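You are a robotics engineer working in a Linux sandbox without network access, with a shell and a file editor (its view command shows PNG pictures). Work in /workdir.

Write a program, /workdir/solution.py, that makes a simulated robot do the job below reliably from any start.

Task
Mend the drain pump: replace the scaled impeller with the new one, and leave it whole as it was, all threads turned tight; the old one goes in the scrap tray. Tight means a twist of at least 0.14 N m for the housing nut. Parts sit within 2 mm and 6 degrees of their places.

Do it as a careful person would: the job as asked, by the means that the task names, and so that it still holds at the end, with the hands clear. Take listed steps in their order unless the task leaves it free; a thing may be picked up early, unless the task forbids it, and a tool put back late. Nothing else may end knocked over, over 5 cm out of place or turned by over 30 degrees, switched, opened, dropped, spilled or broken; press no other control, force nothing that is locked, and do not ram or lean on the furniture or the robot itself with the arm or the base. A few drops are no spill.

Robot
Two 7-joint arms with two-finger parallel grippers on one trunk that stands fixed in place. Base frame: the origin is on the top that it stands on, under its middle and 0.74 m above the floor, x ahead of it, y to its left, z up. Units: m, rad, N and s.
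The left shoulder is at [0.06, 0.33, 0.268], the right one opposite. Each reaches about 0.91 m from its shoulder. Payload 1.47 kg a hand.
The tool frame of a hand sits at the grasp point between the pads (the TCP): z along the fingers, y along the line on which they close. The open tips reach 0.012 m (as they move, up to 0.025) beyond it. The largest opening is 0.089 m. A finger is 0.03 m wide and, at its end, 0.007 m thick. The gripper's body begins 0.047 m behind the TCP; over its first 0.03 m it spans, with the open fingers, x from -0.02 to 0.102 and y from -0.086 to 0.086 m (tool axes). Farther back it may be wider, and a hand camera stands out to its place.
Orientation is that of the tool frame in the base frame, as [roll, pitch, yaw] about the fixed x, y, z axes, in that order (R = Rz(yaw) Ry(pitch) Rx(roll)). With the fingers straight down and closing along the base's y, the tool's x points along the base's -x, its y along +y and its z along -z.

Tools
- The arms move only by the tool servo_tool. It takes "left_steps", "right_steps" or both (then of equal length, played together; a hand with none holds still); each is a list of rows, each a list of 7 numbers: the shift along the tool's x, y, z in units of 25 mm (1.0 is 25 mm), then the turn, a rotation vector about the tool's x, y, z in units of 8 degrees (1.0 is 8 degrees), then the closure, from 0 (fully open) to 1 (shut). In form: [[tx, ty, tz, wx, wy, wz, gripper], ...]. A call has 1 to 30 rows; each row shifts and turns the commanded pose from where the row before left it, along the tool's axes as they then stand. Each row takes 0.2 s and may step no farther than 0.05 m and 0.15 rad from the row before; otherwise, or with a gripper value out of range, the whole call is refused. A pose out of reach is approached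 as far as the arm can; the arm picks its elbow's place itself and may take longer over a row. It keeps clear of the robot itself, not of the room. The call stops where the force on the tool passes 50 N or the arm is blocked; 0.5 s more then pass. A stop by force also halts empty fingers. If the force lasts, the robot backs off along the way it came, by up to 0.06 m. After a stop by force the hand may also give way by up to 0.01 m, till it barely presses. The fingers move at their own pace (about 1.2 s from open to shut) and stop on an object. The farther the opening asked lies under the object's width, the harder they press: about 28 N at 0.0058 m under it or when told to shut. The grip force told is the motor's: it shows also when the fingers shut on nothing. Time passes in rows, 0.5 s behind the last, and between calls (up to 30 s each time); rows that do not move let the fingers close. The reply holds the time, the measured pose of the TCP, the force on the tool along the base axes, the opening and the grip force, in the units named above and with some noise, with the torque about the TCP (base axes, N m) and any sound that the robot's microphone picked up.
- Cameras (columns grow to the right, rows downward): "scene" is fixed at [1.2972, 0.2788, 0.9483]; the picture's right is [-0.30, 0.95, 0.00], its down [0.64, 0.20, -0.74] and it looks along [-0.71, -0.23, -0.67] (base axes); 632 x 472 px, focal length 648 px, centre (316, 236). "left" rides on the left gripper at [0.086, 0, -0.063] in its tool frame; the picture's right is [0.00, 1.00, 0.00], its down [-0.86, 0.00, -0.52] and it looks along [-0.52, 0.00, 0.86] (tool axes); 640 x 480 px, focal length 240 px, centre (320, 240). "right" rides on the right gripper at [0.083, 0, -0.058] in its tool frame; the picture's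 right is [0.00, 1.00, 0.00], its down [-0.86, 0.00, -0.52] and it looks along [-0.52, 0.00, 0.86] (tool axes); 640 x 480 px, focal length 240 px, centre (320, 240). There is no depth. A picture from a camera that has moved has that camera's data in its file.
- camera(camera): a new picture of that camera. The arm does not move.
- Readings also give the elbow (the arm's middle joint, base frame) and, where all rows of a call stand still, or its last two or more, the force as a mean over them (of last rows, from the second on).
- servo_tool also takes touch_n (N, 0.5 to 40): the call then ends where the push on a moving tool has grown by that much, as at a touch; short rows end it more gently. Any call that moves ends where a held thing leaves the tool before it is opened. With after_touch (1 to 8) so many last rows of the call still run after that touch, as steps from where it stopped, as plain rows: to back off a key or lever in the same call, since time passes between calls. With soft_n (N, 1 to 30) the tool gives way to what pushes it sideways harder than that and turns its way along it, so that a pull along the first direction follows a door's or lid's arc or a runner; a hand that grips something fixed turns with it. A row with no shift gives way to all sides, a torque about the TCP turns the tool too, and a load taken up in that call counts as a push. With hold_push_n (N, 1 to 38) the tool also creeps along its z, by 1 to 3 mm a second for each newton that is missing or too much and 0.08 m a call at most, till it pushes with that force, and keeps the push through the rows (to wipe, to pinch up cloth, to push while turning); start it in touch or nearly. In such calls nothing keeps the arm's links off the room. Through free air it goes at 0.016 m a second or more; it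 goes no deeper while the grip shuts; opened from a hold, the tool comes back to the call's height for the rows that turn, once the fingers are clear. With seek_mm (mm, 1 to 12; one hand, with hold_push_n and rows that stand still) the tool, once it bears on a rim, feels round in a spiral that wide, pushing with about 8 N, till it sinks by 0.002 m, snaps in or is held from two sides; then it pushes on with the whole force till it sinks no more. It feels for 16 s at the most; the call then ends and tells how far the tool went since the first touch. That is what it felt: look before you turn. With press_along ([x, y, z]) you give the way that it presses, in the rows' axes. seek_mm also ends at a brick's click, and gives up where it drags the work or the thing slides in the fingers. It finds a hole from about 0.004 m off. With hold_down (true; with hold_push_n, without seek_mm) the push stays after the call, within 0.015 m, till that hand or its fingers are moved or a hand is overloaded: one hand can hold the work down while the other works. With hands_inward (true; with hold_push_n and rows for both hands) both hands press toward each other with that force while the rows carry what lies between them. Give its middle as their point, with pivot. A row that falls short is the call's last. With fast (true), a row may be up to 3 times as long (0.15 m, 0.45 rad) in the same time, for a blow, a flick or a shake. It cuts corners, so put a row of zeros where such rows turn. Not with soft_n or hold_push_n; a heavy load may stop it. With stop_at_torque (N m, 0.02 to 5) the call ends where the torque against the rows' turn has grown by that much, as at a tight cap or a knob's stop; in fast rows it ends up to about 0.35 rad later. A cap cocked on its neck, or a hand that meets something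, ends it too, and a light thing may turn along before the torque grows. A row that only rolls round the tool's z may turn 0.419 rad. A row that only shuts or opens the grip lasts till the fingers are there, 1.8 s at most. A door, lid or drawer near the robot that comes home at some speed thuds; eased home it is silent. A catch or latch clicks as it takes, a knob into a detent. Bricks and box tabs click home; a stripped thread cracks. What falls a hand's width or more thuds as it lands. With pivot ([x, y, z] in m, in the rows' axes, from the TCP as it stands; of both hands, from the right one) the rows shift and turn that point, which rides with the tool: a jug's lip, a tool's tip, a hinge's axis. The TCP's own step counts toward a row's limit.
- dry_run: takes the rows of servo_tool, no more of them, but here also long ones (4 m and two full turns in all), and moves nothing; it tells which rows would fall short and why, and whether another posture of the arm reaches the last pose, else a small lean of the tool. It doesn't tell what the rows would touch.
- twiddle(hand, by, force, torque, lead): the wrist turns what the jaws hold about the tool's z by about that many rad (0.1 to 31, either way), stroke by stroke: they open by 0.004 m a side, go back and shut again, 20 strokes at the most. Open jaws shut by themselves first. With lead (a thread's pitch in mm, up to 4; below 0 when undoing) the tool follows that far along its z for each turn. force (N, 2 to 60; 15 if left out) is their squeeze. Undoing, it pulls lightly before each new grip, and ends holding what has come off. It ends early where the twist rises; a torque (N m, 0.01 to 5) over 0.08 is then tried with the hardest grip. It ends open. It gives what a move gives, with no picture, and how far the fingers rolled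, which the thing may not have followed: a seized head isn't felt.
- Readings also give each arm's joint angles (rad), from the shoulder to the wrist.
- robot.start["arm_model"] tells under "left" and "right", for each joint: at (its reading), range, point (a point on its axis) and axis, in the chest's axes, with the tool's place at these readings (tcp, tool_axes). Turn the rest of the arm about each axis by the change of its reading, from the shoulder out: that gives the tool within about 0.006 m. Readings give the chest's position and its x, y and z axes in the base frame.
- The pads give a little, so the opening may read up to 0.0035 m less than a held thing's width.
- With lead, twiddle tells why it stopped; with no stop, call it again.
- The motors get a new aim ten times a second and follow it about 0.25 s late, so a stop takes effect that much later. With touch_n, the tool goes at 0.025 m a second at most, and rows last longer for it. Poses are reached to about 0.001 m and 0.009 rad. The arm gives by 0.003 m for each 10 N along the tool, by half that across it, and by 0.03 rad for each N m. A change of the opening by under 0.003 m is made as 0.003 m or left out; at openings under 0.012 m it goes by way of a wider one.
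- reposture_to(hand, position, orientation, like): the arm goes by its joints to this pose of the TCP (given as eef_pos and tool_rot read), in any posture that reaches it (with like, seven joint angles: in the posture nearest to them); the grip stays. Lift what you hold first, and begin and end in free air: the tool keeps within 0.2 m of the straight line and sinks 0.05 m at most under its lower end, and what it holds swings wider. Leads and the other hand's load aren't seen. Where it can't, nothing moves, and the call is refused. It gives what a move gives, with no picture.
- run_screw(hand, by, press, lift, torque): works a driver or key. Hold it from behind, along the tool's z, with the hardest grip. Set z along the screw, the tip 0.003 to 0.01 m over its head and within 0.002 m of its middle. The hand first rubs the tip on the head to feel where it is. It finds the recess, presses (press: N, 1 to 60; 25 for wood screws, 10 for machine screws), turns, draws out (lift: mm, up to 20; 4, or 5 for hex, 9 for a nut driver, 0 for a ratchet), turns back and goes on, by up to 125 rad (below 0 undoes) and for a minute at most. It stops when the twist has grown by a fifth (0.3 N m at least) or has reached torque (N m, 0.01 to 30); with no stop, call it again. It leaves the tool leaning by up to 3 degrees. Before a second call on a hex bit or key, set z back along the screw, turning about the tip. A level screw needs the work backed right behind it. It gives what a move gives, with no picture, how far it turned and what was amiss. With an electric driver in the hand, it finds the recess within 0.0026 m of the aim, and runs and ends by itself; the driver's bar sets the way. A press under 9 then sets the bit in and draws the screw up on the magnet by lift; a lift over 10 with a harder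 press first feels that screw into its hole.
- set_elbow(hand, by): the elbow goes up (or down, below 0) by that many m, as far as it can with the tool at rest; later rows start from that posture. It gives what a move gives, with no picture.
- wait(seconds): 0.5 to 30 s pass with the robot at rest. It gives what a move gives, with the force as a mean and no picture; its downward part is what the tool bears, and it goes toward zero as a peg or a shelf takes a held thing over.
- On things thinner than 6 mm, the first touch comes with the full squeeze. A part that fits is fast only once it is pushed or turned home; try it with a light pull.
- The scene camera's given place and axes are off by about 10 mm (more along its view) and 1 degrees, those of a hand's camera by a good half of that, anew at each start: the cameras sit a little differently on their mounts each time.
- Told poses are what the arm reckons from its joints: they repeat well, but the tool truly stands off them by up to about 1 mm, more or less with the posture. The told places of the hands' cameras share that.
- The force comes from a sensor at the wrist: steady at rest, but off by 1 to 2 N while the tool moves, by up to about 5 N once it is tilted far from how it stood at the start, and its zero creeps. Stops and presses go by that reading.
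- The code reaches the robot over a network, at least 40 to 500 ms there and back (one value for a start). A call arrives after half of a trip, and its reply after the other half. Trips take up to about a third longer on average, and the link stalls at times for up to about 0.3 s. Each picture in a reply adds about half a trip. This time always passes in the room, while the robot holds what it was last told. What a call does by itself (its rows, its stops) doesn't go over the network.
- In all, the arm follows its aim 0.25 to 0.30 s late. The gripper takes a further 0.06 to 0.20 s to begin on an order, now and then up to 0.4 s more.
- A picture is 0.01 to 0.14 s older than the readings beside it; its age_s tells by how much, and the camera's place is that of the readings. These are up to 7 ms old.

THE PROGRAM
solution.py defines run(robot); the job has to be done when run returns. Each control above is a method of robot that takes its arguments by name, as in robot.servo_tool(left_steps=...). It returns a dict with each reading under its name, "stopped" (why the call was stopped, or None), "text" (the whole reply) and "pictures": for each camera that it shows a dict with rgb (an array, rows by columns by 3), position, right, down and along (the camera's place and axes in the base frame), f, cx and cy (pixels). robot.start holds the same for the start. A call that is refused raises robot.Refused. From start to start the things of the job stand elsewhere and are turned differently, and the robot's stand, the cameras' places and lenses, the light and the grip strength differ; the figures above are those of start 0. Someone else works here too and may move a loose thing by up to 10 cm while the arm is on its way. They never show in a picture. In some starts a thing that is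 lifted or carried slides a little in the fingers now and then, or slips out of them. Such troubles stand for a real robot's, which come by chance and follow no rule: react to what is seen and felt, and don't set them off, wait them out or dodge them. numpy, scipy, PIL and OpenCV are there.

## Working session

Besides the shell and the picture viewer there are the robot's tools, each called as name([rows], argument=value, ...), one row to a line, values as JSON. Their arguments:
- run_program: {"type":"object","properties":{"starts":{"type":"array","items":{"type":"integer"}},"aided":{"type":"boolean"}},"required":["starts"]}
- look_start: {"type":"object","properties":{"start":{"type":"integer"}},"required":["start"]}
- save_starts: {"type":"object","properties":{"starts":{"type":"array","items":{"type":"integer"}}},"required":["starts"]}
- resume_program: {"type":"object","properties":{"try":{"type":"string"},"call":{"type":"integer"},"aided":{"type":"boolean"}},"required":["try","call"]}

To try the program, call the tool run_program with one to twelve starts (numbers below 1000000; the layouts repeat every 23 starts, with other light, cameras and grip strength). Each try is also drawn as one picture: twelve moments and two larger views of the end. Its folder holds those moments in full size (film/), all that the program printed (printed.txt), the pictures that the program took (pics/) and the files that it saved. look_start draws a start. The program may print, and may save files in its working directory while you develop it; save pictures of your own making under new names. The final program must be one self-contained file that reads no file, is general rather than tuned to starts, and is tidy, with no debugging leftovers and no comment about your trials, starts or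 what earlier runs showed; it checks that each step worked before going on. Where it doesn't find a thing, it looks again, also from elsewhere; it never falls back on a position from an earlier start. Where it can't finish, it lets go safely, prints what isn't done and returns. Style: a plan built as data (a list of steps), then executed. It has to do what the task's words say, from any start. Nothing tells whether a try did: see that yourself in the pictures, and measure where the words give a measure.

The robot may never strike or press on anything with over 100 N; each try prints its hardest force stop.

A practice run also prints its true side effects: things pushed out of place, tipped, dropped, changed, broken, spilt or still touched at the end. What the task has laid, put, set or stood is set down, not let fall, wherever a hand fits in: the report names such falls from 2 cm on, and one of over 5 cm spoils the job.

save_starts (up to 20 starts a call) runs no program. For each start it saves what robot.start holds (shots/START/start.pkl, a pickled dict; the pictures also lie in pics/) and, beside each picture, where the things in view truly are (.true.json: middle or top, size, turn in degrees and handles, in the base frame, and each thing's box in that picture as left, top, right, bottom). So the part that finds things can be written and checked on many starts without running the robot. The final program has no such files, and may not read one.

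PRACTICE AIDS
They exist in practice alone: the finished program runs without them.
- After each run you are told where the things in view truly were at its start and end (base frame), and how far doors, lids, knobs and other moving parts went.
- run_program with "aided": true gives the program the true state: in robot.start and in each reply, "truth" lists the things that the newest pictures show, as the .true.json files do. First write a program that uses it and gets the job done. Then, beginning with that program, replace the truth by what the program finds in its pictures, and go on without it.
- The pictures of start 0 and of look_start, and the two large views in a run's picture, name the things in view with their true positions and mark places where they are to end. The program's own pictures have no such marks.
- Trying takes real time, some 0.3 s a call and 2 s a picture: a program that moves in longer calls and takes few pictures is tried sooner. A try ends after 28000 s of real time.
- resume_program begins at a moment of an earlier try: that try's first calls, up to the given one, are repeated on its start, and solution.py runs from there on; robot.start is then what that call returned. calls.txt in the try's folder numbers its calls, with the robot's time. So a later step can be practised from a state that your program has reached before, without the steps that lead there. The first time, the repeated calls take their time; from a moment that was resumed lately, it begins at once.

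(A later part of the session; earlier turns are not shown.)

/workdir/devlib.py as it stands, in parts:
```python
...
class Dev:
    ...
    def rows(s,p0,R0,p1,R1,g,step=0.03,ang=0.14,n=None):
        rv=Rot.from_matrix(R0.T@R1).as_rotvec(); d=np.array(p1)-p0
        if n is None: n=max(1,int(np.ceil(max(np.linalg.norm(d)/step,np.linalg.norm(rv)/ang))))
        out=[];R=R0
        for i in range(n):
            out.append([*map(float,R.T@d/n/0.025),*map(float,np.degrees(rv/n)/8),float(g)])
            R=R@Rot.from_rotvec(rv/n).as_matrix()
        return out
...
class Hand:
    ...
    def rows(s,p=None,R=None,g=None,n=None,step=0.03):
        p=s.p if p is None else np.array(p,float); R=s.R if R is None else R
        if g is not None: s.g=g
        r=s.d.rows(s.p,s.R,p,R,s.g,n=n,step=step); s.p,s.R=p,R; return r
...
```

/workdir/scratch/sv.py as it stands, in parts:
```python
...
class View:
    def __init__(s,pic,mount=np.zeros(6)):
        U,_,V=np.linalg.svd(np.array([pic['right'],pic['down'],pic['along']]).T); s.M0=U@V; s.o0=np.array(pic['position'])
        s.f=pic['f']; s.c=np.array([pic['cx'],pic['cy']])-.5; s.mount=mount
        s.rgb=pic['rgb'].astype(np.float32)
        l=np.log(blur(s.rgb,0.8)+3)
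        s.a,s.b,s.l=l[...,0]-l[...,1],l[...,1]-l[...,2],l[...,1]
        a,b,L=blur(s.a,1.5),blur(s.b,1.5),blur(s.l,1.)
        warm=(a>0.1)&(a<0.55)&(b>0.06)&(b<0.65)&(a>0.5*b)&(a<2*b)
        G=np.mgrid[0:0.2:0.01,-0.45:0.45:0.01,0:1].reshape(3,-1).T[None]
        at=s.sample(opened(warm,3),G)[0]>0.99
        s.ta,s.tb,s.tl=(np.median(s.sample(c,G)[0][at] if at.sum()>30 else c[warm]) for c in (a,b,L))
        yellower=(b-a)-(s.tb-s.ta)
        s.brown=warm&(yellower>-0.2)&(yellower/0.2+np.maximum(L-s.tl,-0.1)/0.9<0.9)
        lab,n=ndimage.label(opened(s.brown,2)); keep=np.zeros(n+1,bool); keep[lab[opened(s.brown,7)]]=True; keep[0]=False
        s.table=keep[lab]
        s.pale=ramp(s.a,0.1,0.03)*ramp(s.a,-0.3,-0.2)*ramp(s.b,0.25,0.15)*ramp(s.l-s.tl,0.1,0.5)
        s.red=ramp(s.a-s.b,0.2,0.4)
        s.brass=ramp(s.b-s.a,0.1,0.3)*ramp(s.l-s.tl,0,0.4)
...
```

```bash
mkdir -p /workdir/src && cd /workdir/src && cat > a_parts.py <<'E'
"""Mend the drain pump: swap its scaled impeller for the new one and scrap the old one.

Both hand cameras survey the table. The arm that stands better to the pump does the work;
the other one passes an impeller across where the first cannot reach. Lengths are in metres
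and angles in radians, in the robot's base frame. The steps are listed in PLAN, at the end.
"""
from dataclasses import dataclass, field

import cv2
import numpy as np
from scipy import ndimage
from scipy.optimize import least_squares
from scipy.spatial.transform import Rotation

UP = np.array([0.0, 0.0, 1.0])


class Trouble(Exception):
    """A step did not work out; it may be tried again."""


# ---------------------------------------------------------------------------- the pump's parts

@dataclass(frozen=True)
class Kind:
    """The shape of a part that stands on its foot and is gripped by a round neck."""
    radius: float
    height: float
    neck: float       # diameter of the neck
    pinch: float      # height of the fingertips above the foot
    opening: float    # opening of the jaws on their way down
    seat: float       # height of the foot in the assembled pump
    guide: float      # height of the tips of the studs or the shaft that lead it there


NUT = Kind(0.011, 0.029, 0.0215, 0.0205, 0.033, 0.065, 0.080)
HOUSING = Kind(0.076, 0.050, 0.0318, 0.031, 0.052, 0.060, 0.080)
IMPELLER = Kind(0.024, 0.026, 0.0148, 0.015, 0.030, 0.060, 0.076)

STUD_CIRCLE = 0.051
STUD_ANGLES = np.radians([180.0, 62.0, -62.0])    # from the outlet
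PITCH = 0.001
THREAD_TURN = 12 * np.pi                          # from the thread's start to the seat
TIGHT = 0.14
TRAY_FLOOR = 0.004


@dataclass(eq=False)
class Thing:
    """Something on the table, with the upright cylinder that it fills."""
    name: str
    foot: np.ndarray
    radius: float
    height: float
    yaw: float = 0.0


@dataclass(eq=False)
class Part(Thing):
    """A thing that the job moves."""
    kind: Kind = None
    home: np.ndarray = None      # its foot in the assembled pump
    home_yaw: float = 0.0
    place: str = "pump"          # "pump", "table", "hand", "tray" or "lost"
    turned: float = 0.0          # how far a nut stands up its thread, from the seat


@dataclass
class Posture:
    """A pose of the tool with the joint angles that give it."""
    point: np.ndarray
    axes: np.ndarray
    joints: np.ndarray


@dataclass
class Hold:
    """How a part sits in the jaws."""
    part: Part
    offset: np.ndarray           # its foot, in the tool frame
    yaw: float                   # its yaw less the tool's
    tilt: float                  # the tool's tilt at which it is upright
    marks: list = field(default_factory=list)


def wrap(angle, period=2 * np.pi):
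    return (angle + period / 2) % period - period / 2


def heading(yaw):
    return np.stack([np.cos(yaw), np.sin(yaw), np.zeros_like(yaw)], -1)


def at_height(point, z):
    return np.array([point[0], point[1], z])


def apart(a, b):
    return float(np.hypot(a[0] - b[0], a[1] - b[1]))


def pointing_down(yaw, tilt=0.0):
    """Tool axes with the fingers down and the camera towards yaw; tilt raises the camera."""
    return Rotation.from_euler("ZYX", [yaw, -tilt, np.pi]).as_matrix()


def yaw_of(axes):
    return float(np.arctan2(axes[1, 0], axes[0, 0]))


def tilt_of(axes):
    return float(np.arcsin(axes[2, 0]))


E
cat > b_vision.py <<'E'
# ---------------------------------------------------------------------------- pictures

CELL = 0.004
GRID = np.stack(np.meshgrid(np.arange(-0.5, 1.0, CELL), np.arange(-1.0, 1.0, CELL), [0.0],
                            indexing="ij"), -1)[:, :, 0]
UNDER_ROBOT = np.mgrid[0:0.2:0.01, -0.45:0.45:0.01, 0:1].reshape(3, -1).T
LEAFLET_WIDTH, LEAFLET_DEPTH, LEAFLET_HEIGHT = 0.42, 0.193, 0.265
LEAFLET_LEAN = np.radians(30)


def blur(image, sigma):
    return cv2.GaussianBlur(np.asarray(image, np.float32), (0, 0), sigma)


def ramp(value, zero, one):
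    return np.clip((value - zero) / (one - zero), 0, 1)


def disc(outer, inner=-1.0):
    size = int(np.ceil(outer))
    distance = np.hypot(*np.mgrid[-size:size + 1, -size:size + 1])
    return ((distance <= outer) & (distance > inner)).astype(np.float32)


def ring_mean(image, outer, inner=-1.0, cell=CELL):
    """The mean of a top-down image over a disc or ring round each of its cells."""
    kernel = disc(outer / cell, inner / cell)
    return cv2.filter2D(np.asarray(image, np.float32), -1, kernel / kernel.sum(),
                        borderType=cv2.BORDER_CONSTANT)


def opened(mask, radius):
    kernel = disc(radius).astype(np.uint8)
    return cv2.morphologyEx(mask.astype(np.uint8), cv2.MORPH_OPEN, kernel) > 0


def distance_map(point):
    return np.hypot(GRID[..., 0] - point[0], GRID[..., 1] - point[1])


def peak(score, points=GRID):
    index = np.unravel_index(np.argmax(score), score.shape)
    return points[index].copy(), float(score[index])


def patch(centre, half, cell):
    """A level square of points round a centre."""
    steps = np.arange(-round(half / cell), round(half / cell) + 1) * cell
    return centre + np.stack(np.meshgrid(steps, steps, [0.0], indexing="ij"), -1)[:, :, 0]


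class View:
    """A hand camera's picture, sorted by colour and tied to the base frame."""

    def __init__(self, picture, mount, ground=UNDER_ROBOT):
        left, _, right = np.linalg.svd([picture[axis] for axis in ("right", "down", "along")])
        self.told_axes = (left @ right).T
        self.told_eye = np.asarray(picture["position"], float)
        self.focal = picture["f"]
        self.middle = np.array([picture["cx"], picture["cy"]]) - 0.5
        self.mount = mount
        self.rgb = np.asarray(picture["rgb"], np.float32)
        self.sort_colours(ground)

    def sort_colours(self, ground):
        """Rate each pixel against the brown of the table, sampled at the ground points."""
        log = np.log(blur(self.rgb, 0.8) + 3)
        sharp = log[..., 0] - log[..., 1], log[..., 1] - log[..., 2], log[..., 1]
        red, yellow, light = (blur(channel, 1.5) for channel in sharp)
        warm = (red > 0.1) & (red < 0.55) & (yellow > 0.06) & (yellow < 0.65)
        warm &= (red > 0.5 * yellow) & (red < 2 * yellow)
        bare = self.sample(opened(warm, 3), ground) > 0.99
        if bare.sum() > 30:
            usual = [np.median(self.sample(c, ground)[bare]) for c in (yellow - red, light)]
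        else:
            usual = [np.median(c[warm]) if warm.any() else 0.0 for c in (yellow - red, light)]
        yellower, lighter = yellow - red - usual[0], light - usual[1]
        self.brown = warm & (yellower > -0.2) & (yellower / 0.2 + np.maximum(lighter, -0.1) / 0.9 < 0.9)
        self.floor = (yellow > 0.2) & (red > 0) & ~self.brown
        labels, _ = ndimage.label(opened(self.brown, 2))
        self.table = np.isin(labels, labels[opened(self.brown, 7)]) & (labels > 0)
        red, yellow, self.light = sharp[0], sharp[1], sharp[2] - usual[1]
        self.grey = ramp(red, 0.1, 0.03) * ramp(red, -0.3, -0.2) * ramp(yellow, 0.25, 0.15)
        self.pale = self.grey * ramp(self.light, 0.1, 0.5)
        self.red = ramp(red - yellow, 0.2, 0.4)
        self.brass = ramp(yellow - red, 0.1, 0.3) * ramp(self.light, 0.0, 0.4)

    @property
    def eye(self):
        return self.told_eye + self.told_axes @ self.mount[:3]

    def project(self, points, mount=None):
        """Pixels of points; mount is the camera's shift and turn from where it is told to be."""
        mount = self.mount if mount is None else mount
        axes = self.told_axes @ Rotation.from_rotvec(mount[3:]).as_matrix()
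        rays = (points - self.told_eye - self.told_axes @ mount[:3]) @ axes
        return rays[..., :2] / np.maximum(rays[..., 2:], 1e-3) * self.focal + self.middle

    def sample(self, image, points):
        """The image's values where it shows the points; zero outside it."""
        pixels = np.clip(self.project(points), -9, 2000).astype(np.float32)
        values = cv2.remap(np.asarray(image, np.float32), np.atleast_2d(pixels[..., 0]),
                           np.atleast_2d(pixels[..., 1]), cv2.INTER_LINEAR)
        return values.reshape(points.shape[:-1] + image.shape[2:])


# ---------------------------------------------------------------------------- finding things from afar

def map_table(views):
    """How many views show bare table at each cell of the grid."""
    votes = sum(view.sample(view.table, GRID) for view in views)
    against = sum(view.sample(view.floor, GRID) for view in views)
    labels, _ = ndimage.label(opened((votes > 0.5) & (blur(votes, 2) > blur(against, 2)), 3))
    support = np.bincount(labels.ravel(), weights=(votes * (labels > 0)).ravel())
    return votes * (labels == np.argmax(support)) * (labels > 0)


def on_table(table):
    """The cells within the table's outline, whatever stands on them."""
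    outline = np.zeros(table.shape, np.uint8)
    cells = cv2.findNonZero((table > 0).astype(np.uint8))
    if cells is not None:
        cv2.fillConvexPoly(outline, cv2.convexHull(cells), 1)
    return outline > 0


def spot_pump(views, table):
    """The pump shows as three brass blobs on a circle. Gives its middle, a nut's bearing, a score."""
    blobs = 0
    for view in views:
        brass = view.sample(view.brass, GRID + 0.088 * UP)
        blobs = blobs + np.clip(ring_mean(brass, 0.009) - ring_mean(brass, 0.03, 0.02), 0, 1)
    blobs = blur(blobs, 1.0)
    covered = on_table(table) & (ring_mean(table > 0, 0.04) < 0.3)
    best = None, 0.0, 0.0
    for bearing in np.radians(np.arange(0, 120, 4)):
        shifts = np.rint(STUD_CIRCLE / CELL * heading(bearing + np.radians([0, 120, 240]))).astype(int)
        product = np.prod([np.roll(blobs, -shift[:2], (0, 1)) for shift in shifts], 0)
        middle, score = peak(np.cbrt(product) * covered)
        if score > best[2]:
            best = middle, bearing, score
    return best


def tray_score(views):
    return sum(ramp(ring_mean(view.sample(view.red, GRID + 0.018 * UP), 0.06), 0.3, 1.0) for view in views)


def impeller_score(views):
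    """The new impeller shows as a pale disc with table all round it."""
    level = GRID + 0.008 * UP
    return sum(ring_mean(view.sample(view.pale, level), 0.019)
               * ramp(ring_mean(view.sample(view.brown, level), 0.046, 0.034), 0.6, 0.9) for view in views)


def spot_leaflet(table, pump):
    """The middle and yaw of the leaflet's front edge, from the gap that it leaves in the table."""
    bare = blur(table > 0, 1.5)
    along = np.linspace(-1, 1, 20) * (LEAFLET_WIDTH / 2 - 0.015)
    ends = np.array([-1, 1]) * (LEAFLET_WIDTH / 2 + 0.015)
    probes = [(u, v, -1 / 60) for u in along for v in (0.012, 0.06, 0.12)]
    probes += [(u, -0.012, 1 / 40) for u in along] + [(u, v, 1 / 12) for u in ends for v in (0.01, 0.03, 0.05)]
    u, v, weights = np.array(probes).T

    def score(poses):
        x, y, yaw = poses.T[..., None]
        cos, sin = np.cos(yaw), np.sin(yaw)
        cells = [(x + cos * u - sin * v - GRID[0, 0, 0]) / CELL, (y + sin * u + cos * v - GRID[0, 0, 1]) / CELL]
        faces_pump = (pump[1] - y) * cos - (pump[0] - x) * sin < -0.05
        return ndimage.map_coordinates(bare, cells, order=1) @ weights * faces_pump[:, 0]

    borders = GRID[::3, ::3][np.abs(bare[::3, ::3] - 0.5) < 0.4]
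    poses = np.array([(x, y, yaw) for x, y, _ in borders for yaw in np.radians(np.arange(0, 360, 6))])
    poses = poses[np.argsort(-score(poses))[:20]]
    for step in (0.008, 0.004, 0.002):
        poses = (poses[:, None] + np.mgrid[-2:3, -2:3, -2:3].reshape(3, -1).T * [step, step, 4 * step]).reshape(-1, 3)
        poses = poses[np.argsort(-score(poses))[:4]]
    return poses[0] if score(poses[:1])[0] > 0.6 else None


# ---------------------------------------------------------------------------- measuring from close by

def nut_top(view, near, reach):
    """The middle of the dark bore in a nut's bright top, within reach of a point at that height."""
    cell = 0.0004
    points = patch(near, reach + 0.012, cell)
    light = view.sample(view.light, points)
    contrast = ring_mean(light, 0.0085, 0.0045, cell) - ring_mean(light, 0.0022, cell=cell)
    bright = ring_mean(ramp(light, 0.0, 0.3) * (1 - view.sample(view.grey * ramp(view.light, 9, 8), points) * 0),
                       0.0085, 0.0045, cell)
    yellow = ramp(ring_mean(view.sample(view.brass, points), 0.011, 0.004, cell), 0.0, 0.15)
    within = np.linalg.norm(points - near, axis=-1) < reach
    middle, score = peak(contrast * ramp(bright, 0.7, 0.95) * (0.3 + 0.7 * yellow) * within, points)
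    if score < 0.12:
        return None
    for _ in range(3):
        points = patch(middle, 0.005, 0.0002)
        radius = np.linalg.norm(points - middle, axis=-1)
        value = view.sample(view.rgb[..., :2].mean(-1), points)
        rim, bore = np.median(value[(radius > 0.004) & (radius < 0.005)]), value[radius < 0.0015].mean()
        weight = ramp((rim - value) / max(rim - bore, 1.0), 0.3, 0.7) * (radius < 0.0048)
        if not weight.any():
            return None
        middle = np.tensordot(weight, points, 2) / weight.sum()
    return middle


def nut_tops(middle, yaw):
    return at_height(middle, NUT.seat + NUT.height) + STUD_CIRCLE * heading(yaw + STUD_ANGLES)


def calibrate(views, middle, yaw, doubt):
    """Fit the camera's mount, and the pump's middle and outlet yaw, to the nuts in the views.

    doubt is how far the given middle may be off. Gives the three, and the misfit in pixels.
    """
    sightings = []
    for view in views:
        tops = [nut_top(view, top, 0.03) for top in nut_tops(middle, yaw)]
        sightings += [(view, index, view.project(top)) for index, top in enumerate(tops) if top is not None]
    if len(sightings) < 5:
        return None

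    def misfit(guess, turn):
        tops = np.roll(nut_tops(guess[6:8], guess[8]), turn, 0)
        seen = [view.project(tops[index], guess[:6]) - pixel for view, index, pixel in sightings]
        return np.concatenate(seen + [guess[:3] * 20, guess[3:6] * 15, (guess[6:8] - middle[:2]) * 0.2 / doubt])

    fits = []
    for turn in range(3):
        start = np.r_[np.zeros(6), middle[:2], yaw + turn * 2 * np.pi / 3]
        fits.append(least_squares(misfit, start, args=(turn,), loss="soft_l1", f_scale=0.5, x_scale=1e-3))
    best = min(fits, key=lambda fit: fit.cost)
    error = np.percentile(np.abs(best.fun[:2 * len(sightings)]), 75)
    return best.x[:6], at_height(best.x[6:8], 0.0), best.x[8], error


E
cat > c_motion.py <<'E'
# ---------------------------------------------------------------------------- keeping clear

POLE = np.array([(-0.012 - 0.26 * (z - 0.1), 0.0, z, 0.028) for z in np.arange(0.12, 0.9, 0.025)]
                + [(x, 0.0, 0.112, 0.03) for x in np.arange(-0.07, 0.04, 0.021)])
POLE_FOOT = Thing("pole", np.zeros(3), 0.052, 0.09)
BASE_RADIUS, BASE_HEIGHT = 0.066, 0.32
FINGERTIP = 0.025             # beyond the TCP, with the jaws nearly shut
WIDEST = 0.0888
UNKNOWN_HEIGHT = 0.29         # what may stand on the table before it has been surveyed


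def cylinder_gap(centres, thing):
    out = np.linalg.norm(centres[..., :2] - thing.foot[:2], axis=-1) - thing.radius
    over = centres[..., 2] - thing.foot[2] - thing.height
    return np.hypot(np.maximum(out, 0), np.maximum(over, 0)) + np.minimum(np.maximum(out, over), 0)


def leaflet_gap(centres, leaflet):
    """Distance from the wedge that the leaflet and its stand fill, less a margin."""
    x, y, yaw = leaflet
    relative = centres - (x, y, 0.0)
    along, behind, z = relative @ heading(yaw), relative @ heading(yaw + np.pi / 2), relative[..., 2]
    slope = LEAFLET_DEPTH / LEAFLET_HEIGHT - np.tan(LEAFLET_LEAN)
    profile = np.max([z * np.sin(LEAFLET_LEAN) - behind * np.cos(LEAFLET_LEAN),
                      (behind - LEAFLET_DEPTH + slope * z) / np.hypot(1, slope), z - LEAFLET_HEIGHT], 0)
    beside = np.abs(along) - LEAFLET_WIDTH / 2
    return np.where((profile > 0) & (beside > 0), np.hypot(profile, beside), np.maximum(profile, beside)) - 0.015


def hand_balls(opening, kind):
    """Balls (x, y, z, radius; tool frame) that cover the wrist, the hand and the part it holds."""
    jaw = opening / 2
    balls = [(0, 0, -0.21, 0.055), (0, 0, -0.16, 0.052), (0, 0, -0.1, 0.05), (0.072, 0, -0.078, 0.036)]
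    for side in (-1, 1):
        balls += [(0, side * (0.03 + 0.46 * jaw), -0.085, 0.036), (0, side * (jaw + 0.016), -0.035, 0.022),
                  (0, side * (jaw + 0.006), -0.006, 0.017),
                  (0.008, side * (jaw + 0.003), 0.017, 0.008), (-0.008, side * (jaw + 0.003), 0.017, 0.008)]
    if kind:
        size = min(kind.radius, 0.018)
        around = (kind.radius - size) * heading(np.arange(12) * np.pi / 6)
        balls += [(x, y, FINGERTIP + kind.pinch - size + 0.002, size) for x, y, _ in around]
    return np.array(balls, float)


class Room:
    """What is known to stand round the arms."""

    def __init__(self):
        self.arms = []
        self.table = None
        self.leaflet = None
        self.pump = None
        self.tray = None
        self.parts = []

    def things(self):
        loose = [part for part in self.parts if part.place == "table"]
        return [thing for thing in [self.pump, self.tray] + loose if thing is not None]

    def gaps(self, arm, joints, opening, ignore=()):
        """For each set of joint angles, the least gap between the arm and anything else."""
        centres, radii = arm.balls(joints, opening)
        hand = slice(arm.LINK_BALLS, None)
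        other = next(each for each in self.arms if each is not arm)
        other_centres, other_radii = other.balls(other.joints[None], other.opening)
        balls = np.vstack([POLE, np.c_[other_centres[0], other_radii]])
        between = np.linalg.norm(centres[:, :, None] - balls[:, :3], axis=-1) - balls[:, 3]
        gaps = [between.min(-1)]
        gaps += [cylinder_gap(centres, thing) for thing in [POLE_FOOT, other.base] + self.things()
                 if thing not in ignore]
        if self.leaflet is not None:
            gaps.append(leaflet_gap(centres, self.leaflet))
        gaps = np.min(gaps, 0) - radii
        own = cylinder_gap(centres[:, hand], arm.base) - radii[hand]
        if self.table is None:
            own = np.minimum(own, centres[:, hand, 2] - radii[hand] - UNKNOWN_HEIGHT)
        return np.minimum(gaps.min(1), own.min(1))


# ---------------------------------------------------------------------------- the arms

SWIVELS = (0.0, -0.5, 0.5, -1.0)      # settings of the third joint, which swings the elbow aside
YAWS = np.radians(np.arange(0, 360, 15))
TRAVEL_HEIGHTS = np.arange(0.10, 0.43, 0.02)
ROLL_ROW = 0.41


class Link:
    """The robot, with its latest readings."""

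    def __init__(self, robot):
        self.robot = robot
        self.readings = robot.start

    def call(self, tool, **arguments):
        try:
            reply = getattr(self.robot, tool)(**arguments)
        except self.robot.Refused as refusal:
            raise Trouble(f"{tool} was refused: {refusal}") from None
        if "left_eef_pos" in reply:
            self.readings = reply
        return reply


class Arm:
    """One arm: its readings, its kinematics and its moves."""
    LINK_BALLS = 10

    def __init__(self, name, link, room):
        self.name, self.link, self.room = name, link, room
        start = link.robot.start
        model, chest = start["arm_model"][name], np.array(start["chest position"])
        self.zero = np.array(model["at"])
        self.limits = np.array(model["range"]).T
        self.pivots = np.array(model["point"]) + chest
        self.hinges = np.array(model["axis"]) / np.linalg.norm(model["axis"], axis=1, keepdims=True)
        self.zero_pose = np.array(model["tcp"]) + chest, np.array(model["tool_axes"]).T
        self.side = np.sign(self.hinges[0, 2])
        self.base = Thing(name + " base", at_height(self.pivots[0], 0.0), BASE_RADIUS, BASE_HEIGHT)
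        self.mount = np.zeros(6)
        self.opening = WIDEST
        self.hold = None
        self.parked = False

    def reading(self, key):
        return np.array(self.link.readings[f"{self.name}_{key}"], float)

    @property
    def point(self):
        return self.reading("eef_pos")

    @property
    def axes(self):
        return Rotation.from_euler("xyz", self.reading("tool_rot")).as_matrix()

    @property
    def joints(self):
        return self.reading("joint angles")

    @property
    def force(self):
        return self.reading("contact_force")

    @property
    def twist(self):
        return float(self.reading("torque")[2])

    def grips(self, kind):
        return abs(self.reading("gripper_width") - kind.neck) < 0.003

    # kinematics

    def forward(self, joints):
        """The joints' pivots and hinges and the tool's point and axes, for rows of joint angles."""
        turn, shift = np.tile(np.eye(3), (len(joints), 1, 1)), np.zeros((len(joints), 3))
        pivots, hinges = [], []
        for pivot, hinge, angle in zip(self.pivots, self.hinges, (joints - self.zero).T):
            pivots.append(turn @ pivot + shift)
            hinges.append(turn @ hinge)
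            turn = turn @ Rotation.from_rotvec(angle[:, None] * hinge).as_matrix()
            shift = pivots[-1] - turn @ pivot
        return np.stack(pivots, 1), np.stack(hinges, 1), turn @ self.zero_pose[0] + shift, turn @ self.zero_pose[1]

    def inverse(self, points, axes, seeds):
        """Joint angles for tool poses, with the seeds' third joint kept, and which poses they reach."""
        joints, free = np.array(seeds, float), [0, 1, 3, 4, 5, 6]
        for _ in range(25):
            pivots, hinges, tool, tool_axes = self.forward(joints)
            error = np.c_[points - tool, 0.3 * Rotation.from_matrix(axes @ tool_axes.swapaxes(1, 2)).as_rotvec()]
            if np.abs(error).max() < 1e-4:
                break
            rates = np.concatenate([np.cross(hinges, tool[:, None] - pivots), 0.3 * hinges], 2)[:, free]
            step = np.linalg.solve(rates @ rates.swapaxes(1, 2) + 1e-4 * np.eye(6), rates @ error[..., None])[..., 0]
            joints[:, free] += step / np.maximum(1, np.abs(step).max(1, keepdims=True) / 0.4)
        joints[:, 6] = wrap(joints[:, 6])
        inside = ((joints > self.limits[0] + 0.1) & (joints < self.limits[1] - 0.1)).all(1)
        return joints, inside & (np.abs(error).max(1) < 1e-3) & (joints[:, 3] > 0.6)

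    def seeds(self, points, axes, swivel):
        bearing = np.arctan2(*(points - self.base.foot).T[1::-1])
        seeds = np.tile([0.0, 0.0, swivel, 2.0, 0.0, 1.2, 0.0], (len(points), 1))
        seeds[:, 0] = self.side * bearing - 0.8 * swivel
        seeds[:, 6] = self.side * wrap(bearing - np.arctan2(axes[:, 1, 0], axes[:, 0, 0]))
        return seeds

    def balls(self, joints, opening):
        """Centres and radii of balls that cover the links, and then the hand."""
        pivots, hinges, tool, axes = self.forward(joints)
        shoulder, elbow, wrist = pivots[:, 1], pivots[:, 3], pivots[:, 5]
        links = [shoulder + 0.085 * self.side * hinges[:, 1], elbow - 0.06 * self.side * hinges[:, 3]]
        links += [shoulder + share * (elbow - shoulder) for share in (0.35, 0.7, 1.0)]
        links += [wrist - back * hinges[:, 4] * self.side for back in (0.34, 0.27, 0.2, 0.13, 0.065)]
        hand = hand_balls(opening, self.hold and self.hold.part.kind)
        centres = [np.stack(links + [wrist], 1), tool[:, None] + hand[:, :3] @ axes.swapaxes(1, 2)]
        return np.concatenate(centres, 1), np.r_[[0.052] * (self.LINK_BALLS + 1), hand[:, 3]]

    def postures(self, poses, opening, ignore=(), rises=(0.03, 0.06, 0.1), least=0.004):
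        """The postures, best first, that take one of the tool poses and can rise straight from it."""
        points, axes = (np.array(column) for column in zip(*poses))
        seeds = np.vstack([self.seeds(points, axes, swivel) for swivel in SWIVELS])
        points, axes = np.tile(points, (len(SWIVELS), 1)), np.tile(axes, (len(SWIVELS), 1, 1))
        joints, good = self.inverse(points, axes, seeds)
        gaps = np.where(good, self.room.gaps(self, joints, opening, ignore), -1.0)
        for rise in rises:
            left = gaps > least
            if left.any():
                above, good = self.inverse(points[left] + rise * UP, axes[left], joints[left])
                gaps[left] = np.minimum(gaps[left], np.where(good, self.room.gaps(self, above, opening, ignore), -1.0))
        cost = 3 * ramp(gaps, 0.03, 0.0) + 0.6 * np.abs(joints[:, 2]) + 4 * np.abs(axes[:, 2, 0])
        cost += 0.1 * joints[:, 6] ** 2 + 0.1 * np.abs(joints[:, 6] - self.joints[6])
        return [Posture(points[i], axes[i], joints[i]) for i in np.argsort(cost) if gaps[i] > least]

    def turning_room(self, point):
        """The upright posture at a nut that leaves most room to roll, and how far it may each way."""
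        rolls = np.arange(-2.8, 2.81, 0.1)
        best, best_worth = (None, 0.0), 0.0
        for swivel in SWIVELS:
            points = point + np.array([0.0, 0.035, 0.07])[:, None] * UP
            axes = np.tile(pointing_down(np.arctan2(*(point - self.base.foot)[1::-1])), (3, 1, 1))
            joints, good = self.inverse(points, axes, self.seeds(points, axes, swivel))
            rolled = np.repeat(joints[:, None], len(rolls), 1)
            rolled[..., 6] = rolls
            gaps = self.room.gaps(self, rolled.reshape(-1, 7), NUT.opening, [self.room.pump]).reshape(3, -1).min(0)
            spare = ndimage.distance_transform_edt(np.r_[0, gaps > 0.002, 0])[1:-1] * 0.1 - 0.1
            worth = (np.minimum(spare, 1.6) - 0.02 * np.abs(rolls) - 0.2 * abs(swivel)) * good.all()
            middle = np.argmax(worth)
            if worth[middle] > best_worth:
                yaw = yaw_of(self.forward(rolled[0, [middle]])[3][0])
                best = Posture(point, pointing_down(yaw), rolled[0, middle]), min(spare[middle], 1.6)
                best_worth = worth[middle]
        return best

    # moves

    def row(self, shift=(0, 0, 0), turn=(0, 0, 0)):
        closure = 1 - self.opening / WIDEST
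        return [float(value) for value in (*np.divide(shift, 0.025), *np.degrees(turn) / 8, closure)]

    def line(self, shift, axes=None, pace=0.03):
        """Rows that shift the tool straight, by at most pace each, while it turns to the axes."""
        now = self.axes
        turn = np.zeros(3) if axes is None else Rotation.from_matrix(now.T @ axes).as_rotvec()
        count = int(max(np.linalg.norm(shift) / pace, np.linalg.norm(turn) / 0.14)) + 1
        stands = now @ Rotation.from_rotvec(np.arange(count)[:, None] * turn / count).as_matrix()
        return [self.row(shift @ stand / count, turn / count) for stand in stands]

    def roll(self, angle, pace=ROLL_ROW):
        """Rows that turn the downward tool about itself; angles above zero undo a nut."""
        count = int(abs(angle) / pace) + 1
        return [self.row(turn=(0, 0, -angle / count))] * count

    def jaws(self, opening):
        self.opening = opening
        return [self.row()]

    def play(self, rows, **guards):
        """Run rows. True where a guard ended them; any other stop is trouble."""
        self.parked = False
        for first in range(0, len(rows), 30):
            reply = self.link.call("servo_tool", **{self.name + "_steps": rows[first:first + 30]}, **guards)
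            self.check_hold()
            if reply["stopped"]:
                if guards:
                    return True
                raise Trouble(f"the {self.name} arm was {reply['stopped']}")
        return False

    def check_hold(self):
        if self.hold and self.reading("gripper_width") < self.hold.part.kind.neck - 0.006:
            part, self.hold = self.hold.part, None
            part.foot, part.place = at_height(self.point, 0.0), "lost"
            raise Trouble(f"the {part.name} slipped out of the fingers")

    def in_reach(self, rows):
        reply = self.link.call("dry_run", **{self.name + "_steps": rows})
        return "fall short" not in reply["text"]

    def shift(self, shift, pace=0.03, **guards):
        return self.play(self.line(shift, pace=pace) + [self.row()], **guards)

    def move(self, point, axes=None, pace=0.03, **guards):
        return self.play(self.line(point - self.point, axes, pace) + [self.row()], **guards)

    def align(self, point, axes):
        """Go to a nearby pose in free air, and take out what the joints' friction leaves."""
        for _ in range(4):
            askew = Rotation.from_matrix(self.axes.T @ axes).magnitude()
            if apart(point, self.point) < 0.0004 and abs(point[2] - self.point[2]) < 0.001 and askew < 0.006:
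                break
            self.move(point, axes, pace=0.02)

    def way_is_clear(self, stops):
        path = np.vstack([np.linspace(a, b, 16) for a, b in zip(stops, stops[1:])])
        gaps = self.room.gaps(self, path, self.opening)
        heights = self.forward(path)[2][:, 2]
        return (gaps.min() > max(0.001, min(0.012, gaps[0] - 0.002, gaps[-1] - 0.002))
                and heights.min() > min(heights[0], heights[-1]) - 0.035)

    def swing(self, goal):
        """Go to joint angles, in arcs that are short enough to stay near their chords."""
        start = self.joints
        self.parked = False
        count = int(abs(goal[0] + goal[2] - start[0] - start[2]) / 1.3) + 1
        for joints in np.linspace(start, goal, count + 1)[1:]:
            _, _, point, axes = self.forward(joints[None])
            reply = self.link.call("reposture_to", hand=self.name, position=point[0].tolist(), like=joints.tolist(),
                                   orientation=Rotation.from_matrix(axes[0]).as_euler("xyz").tolist())
            self.check_hold()
            if reply["stopped"]:
                raise Trouble(f"the {self.name} arm was {reply['stopped']}")

    def travel(self, goal, rise=0.0):
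        """Rise, swing over at the least clear height and come down to some way above a posture."""
        point, here = goal.point + rise * UP, self.point
        lowest = max(here[2], point[2])
        for detour in (None, (-0.5, 0.0, 2.0, 0.0, 1.64), (0.1, 0.0, 1.5, 0.0, 1.54)):
            for height in [lowest, *TRAVEL_HEIGHTS[TRAVEL_HEIGHTS > lowest]]:
                ends, good = self.inverse(np.array([at_height(here, height), at_height(point, height)]),
                                          np.array([self.axes, goal.axes]), [self.joints, goal.joints])
                middle = ends.mean(0)
                stops = [ends[0], ends[1]] if detour is None else [
                    ends[0], np.r_[middle[0] + 0.8 * middle[2], detour, middle[6]], ends[1]]
                if good[1] and self.way_is_clear(stops):
                    if height > here[2] + 0.002:
                        self.move(at_height(here, height))
                    for stop in stops[1:]:
                        self.swing(stop)
                    self.move(point, goal.axes)
                    return
        raise Trouble(f"the {self.name} arm has no clear way")

    def raised(self, shoulder, bearing):
        """The posture with the upper arm upright, high over the table; bearing counts inwards."""
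        joints = np.array([shoulder, 0.0, bearing - shoulder, 1.57, 0.0, 1.57, 0.0])
        _, _, point, axes = self.forward(joints[None])
        return Posture(point[0], axes[0], joints)

    def park(self):
        """Stand aside, with the shoulder's bulge turned away from the middle of the table."""
        if self.parked:
            return
        for shoulder in sorted((1.6, -2.0), key=lambda angle: abs(angle - self.joints[0])):
            try:
                self.travel(self.raised(shoulder, -1.1))
            except Trouble:
                continue
            self.parked = True
            return
        raise Trouble(f"the {self.name} arm cannot stand aside")

    def look(self):
        picture = self.link.call("camera", camera=self.name)["pictures"][self.name]
        if self.room.table is None:
            return View(picture, self.mount)
        return View(picture, self.mount, GRID[::4, ::4][self.room.table[::4, ::4] > 1.5])


E
```

```text
(no output)
```

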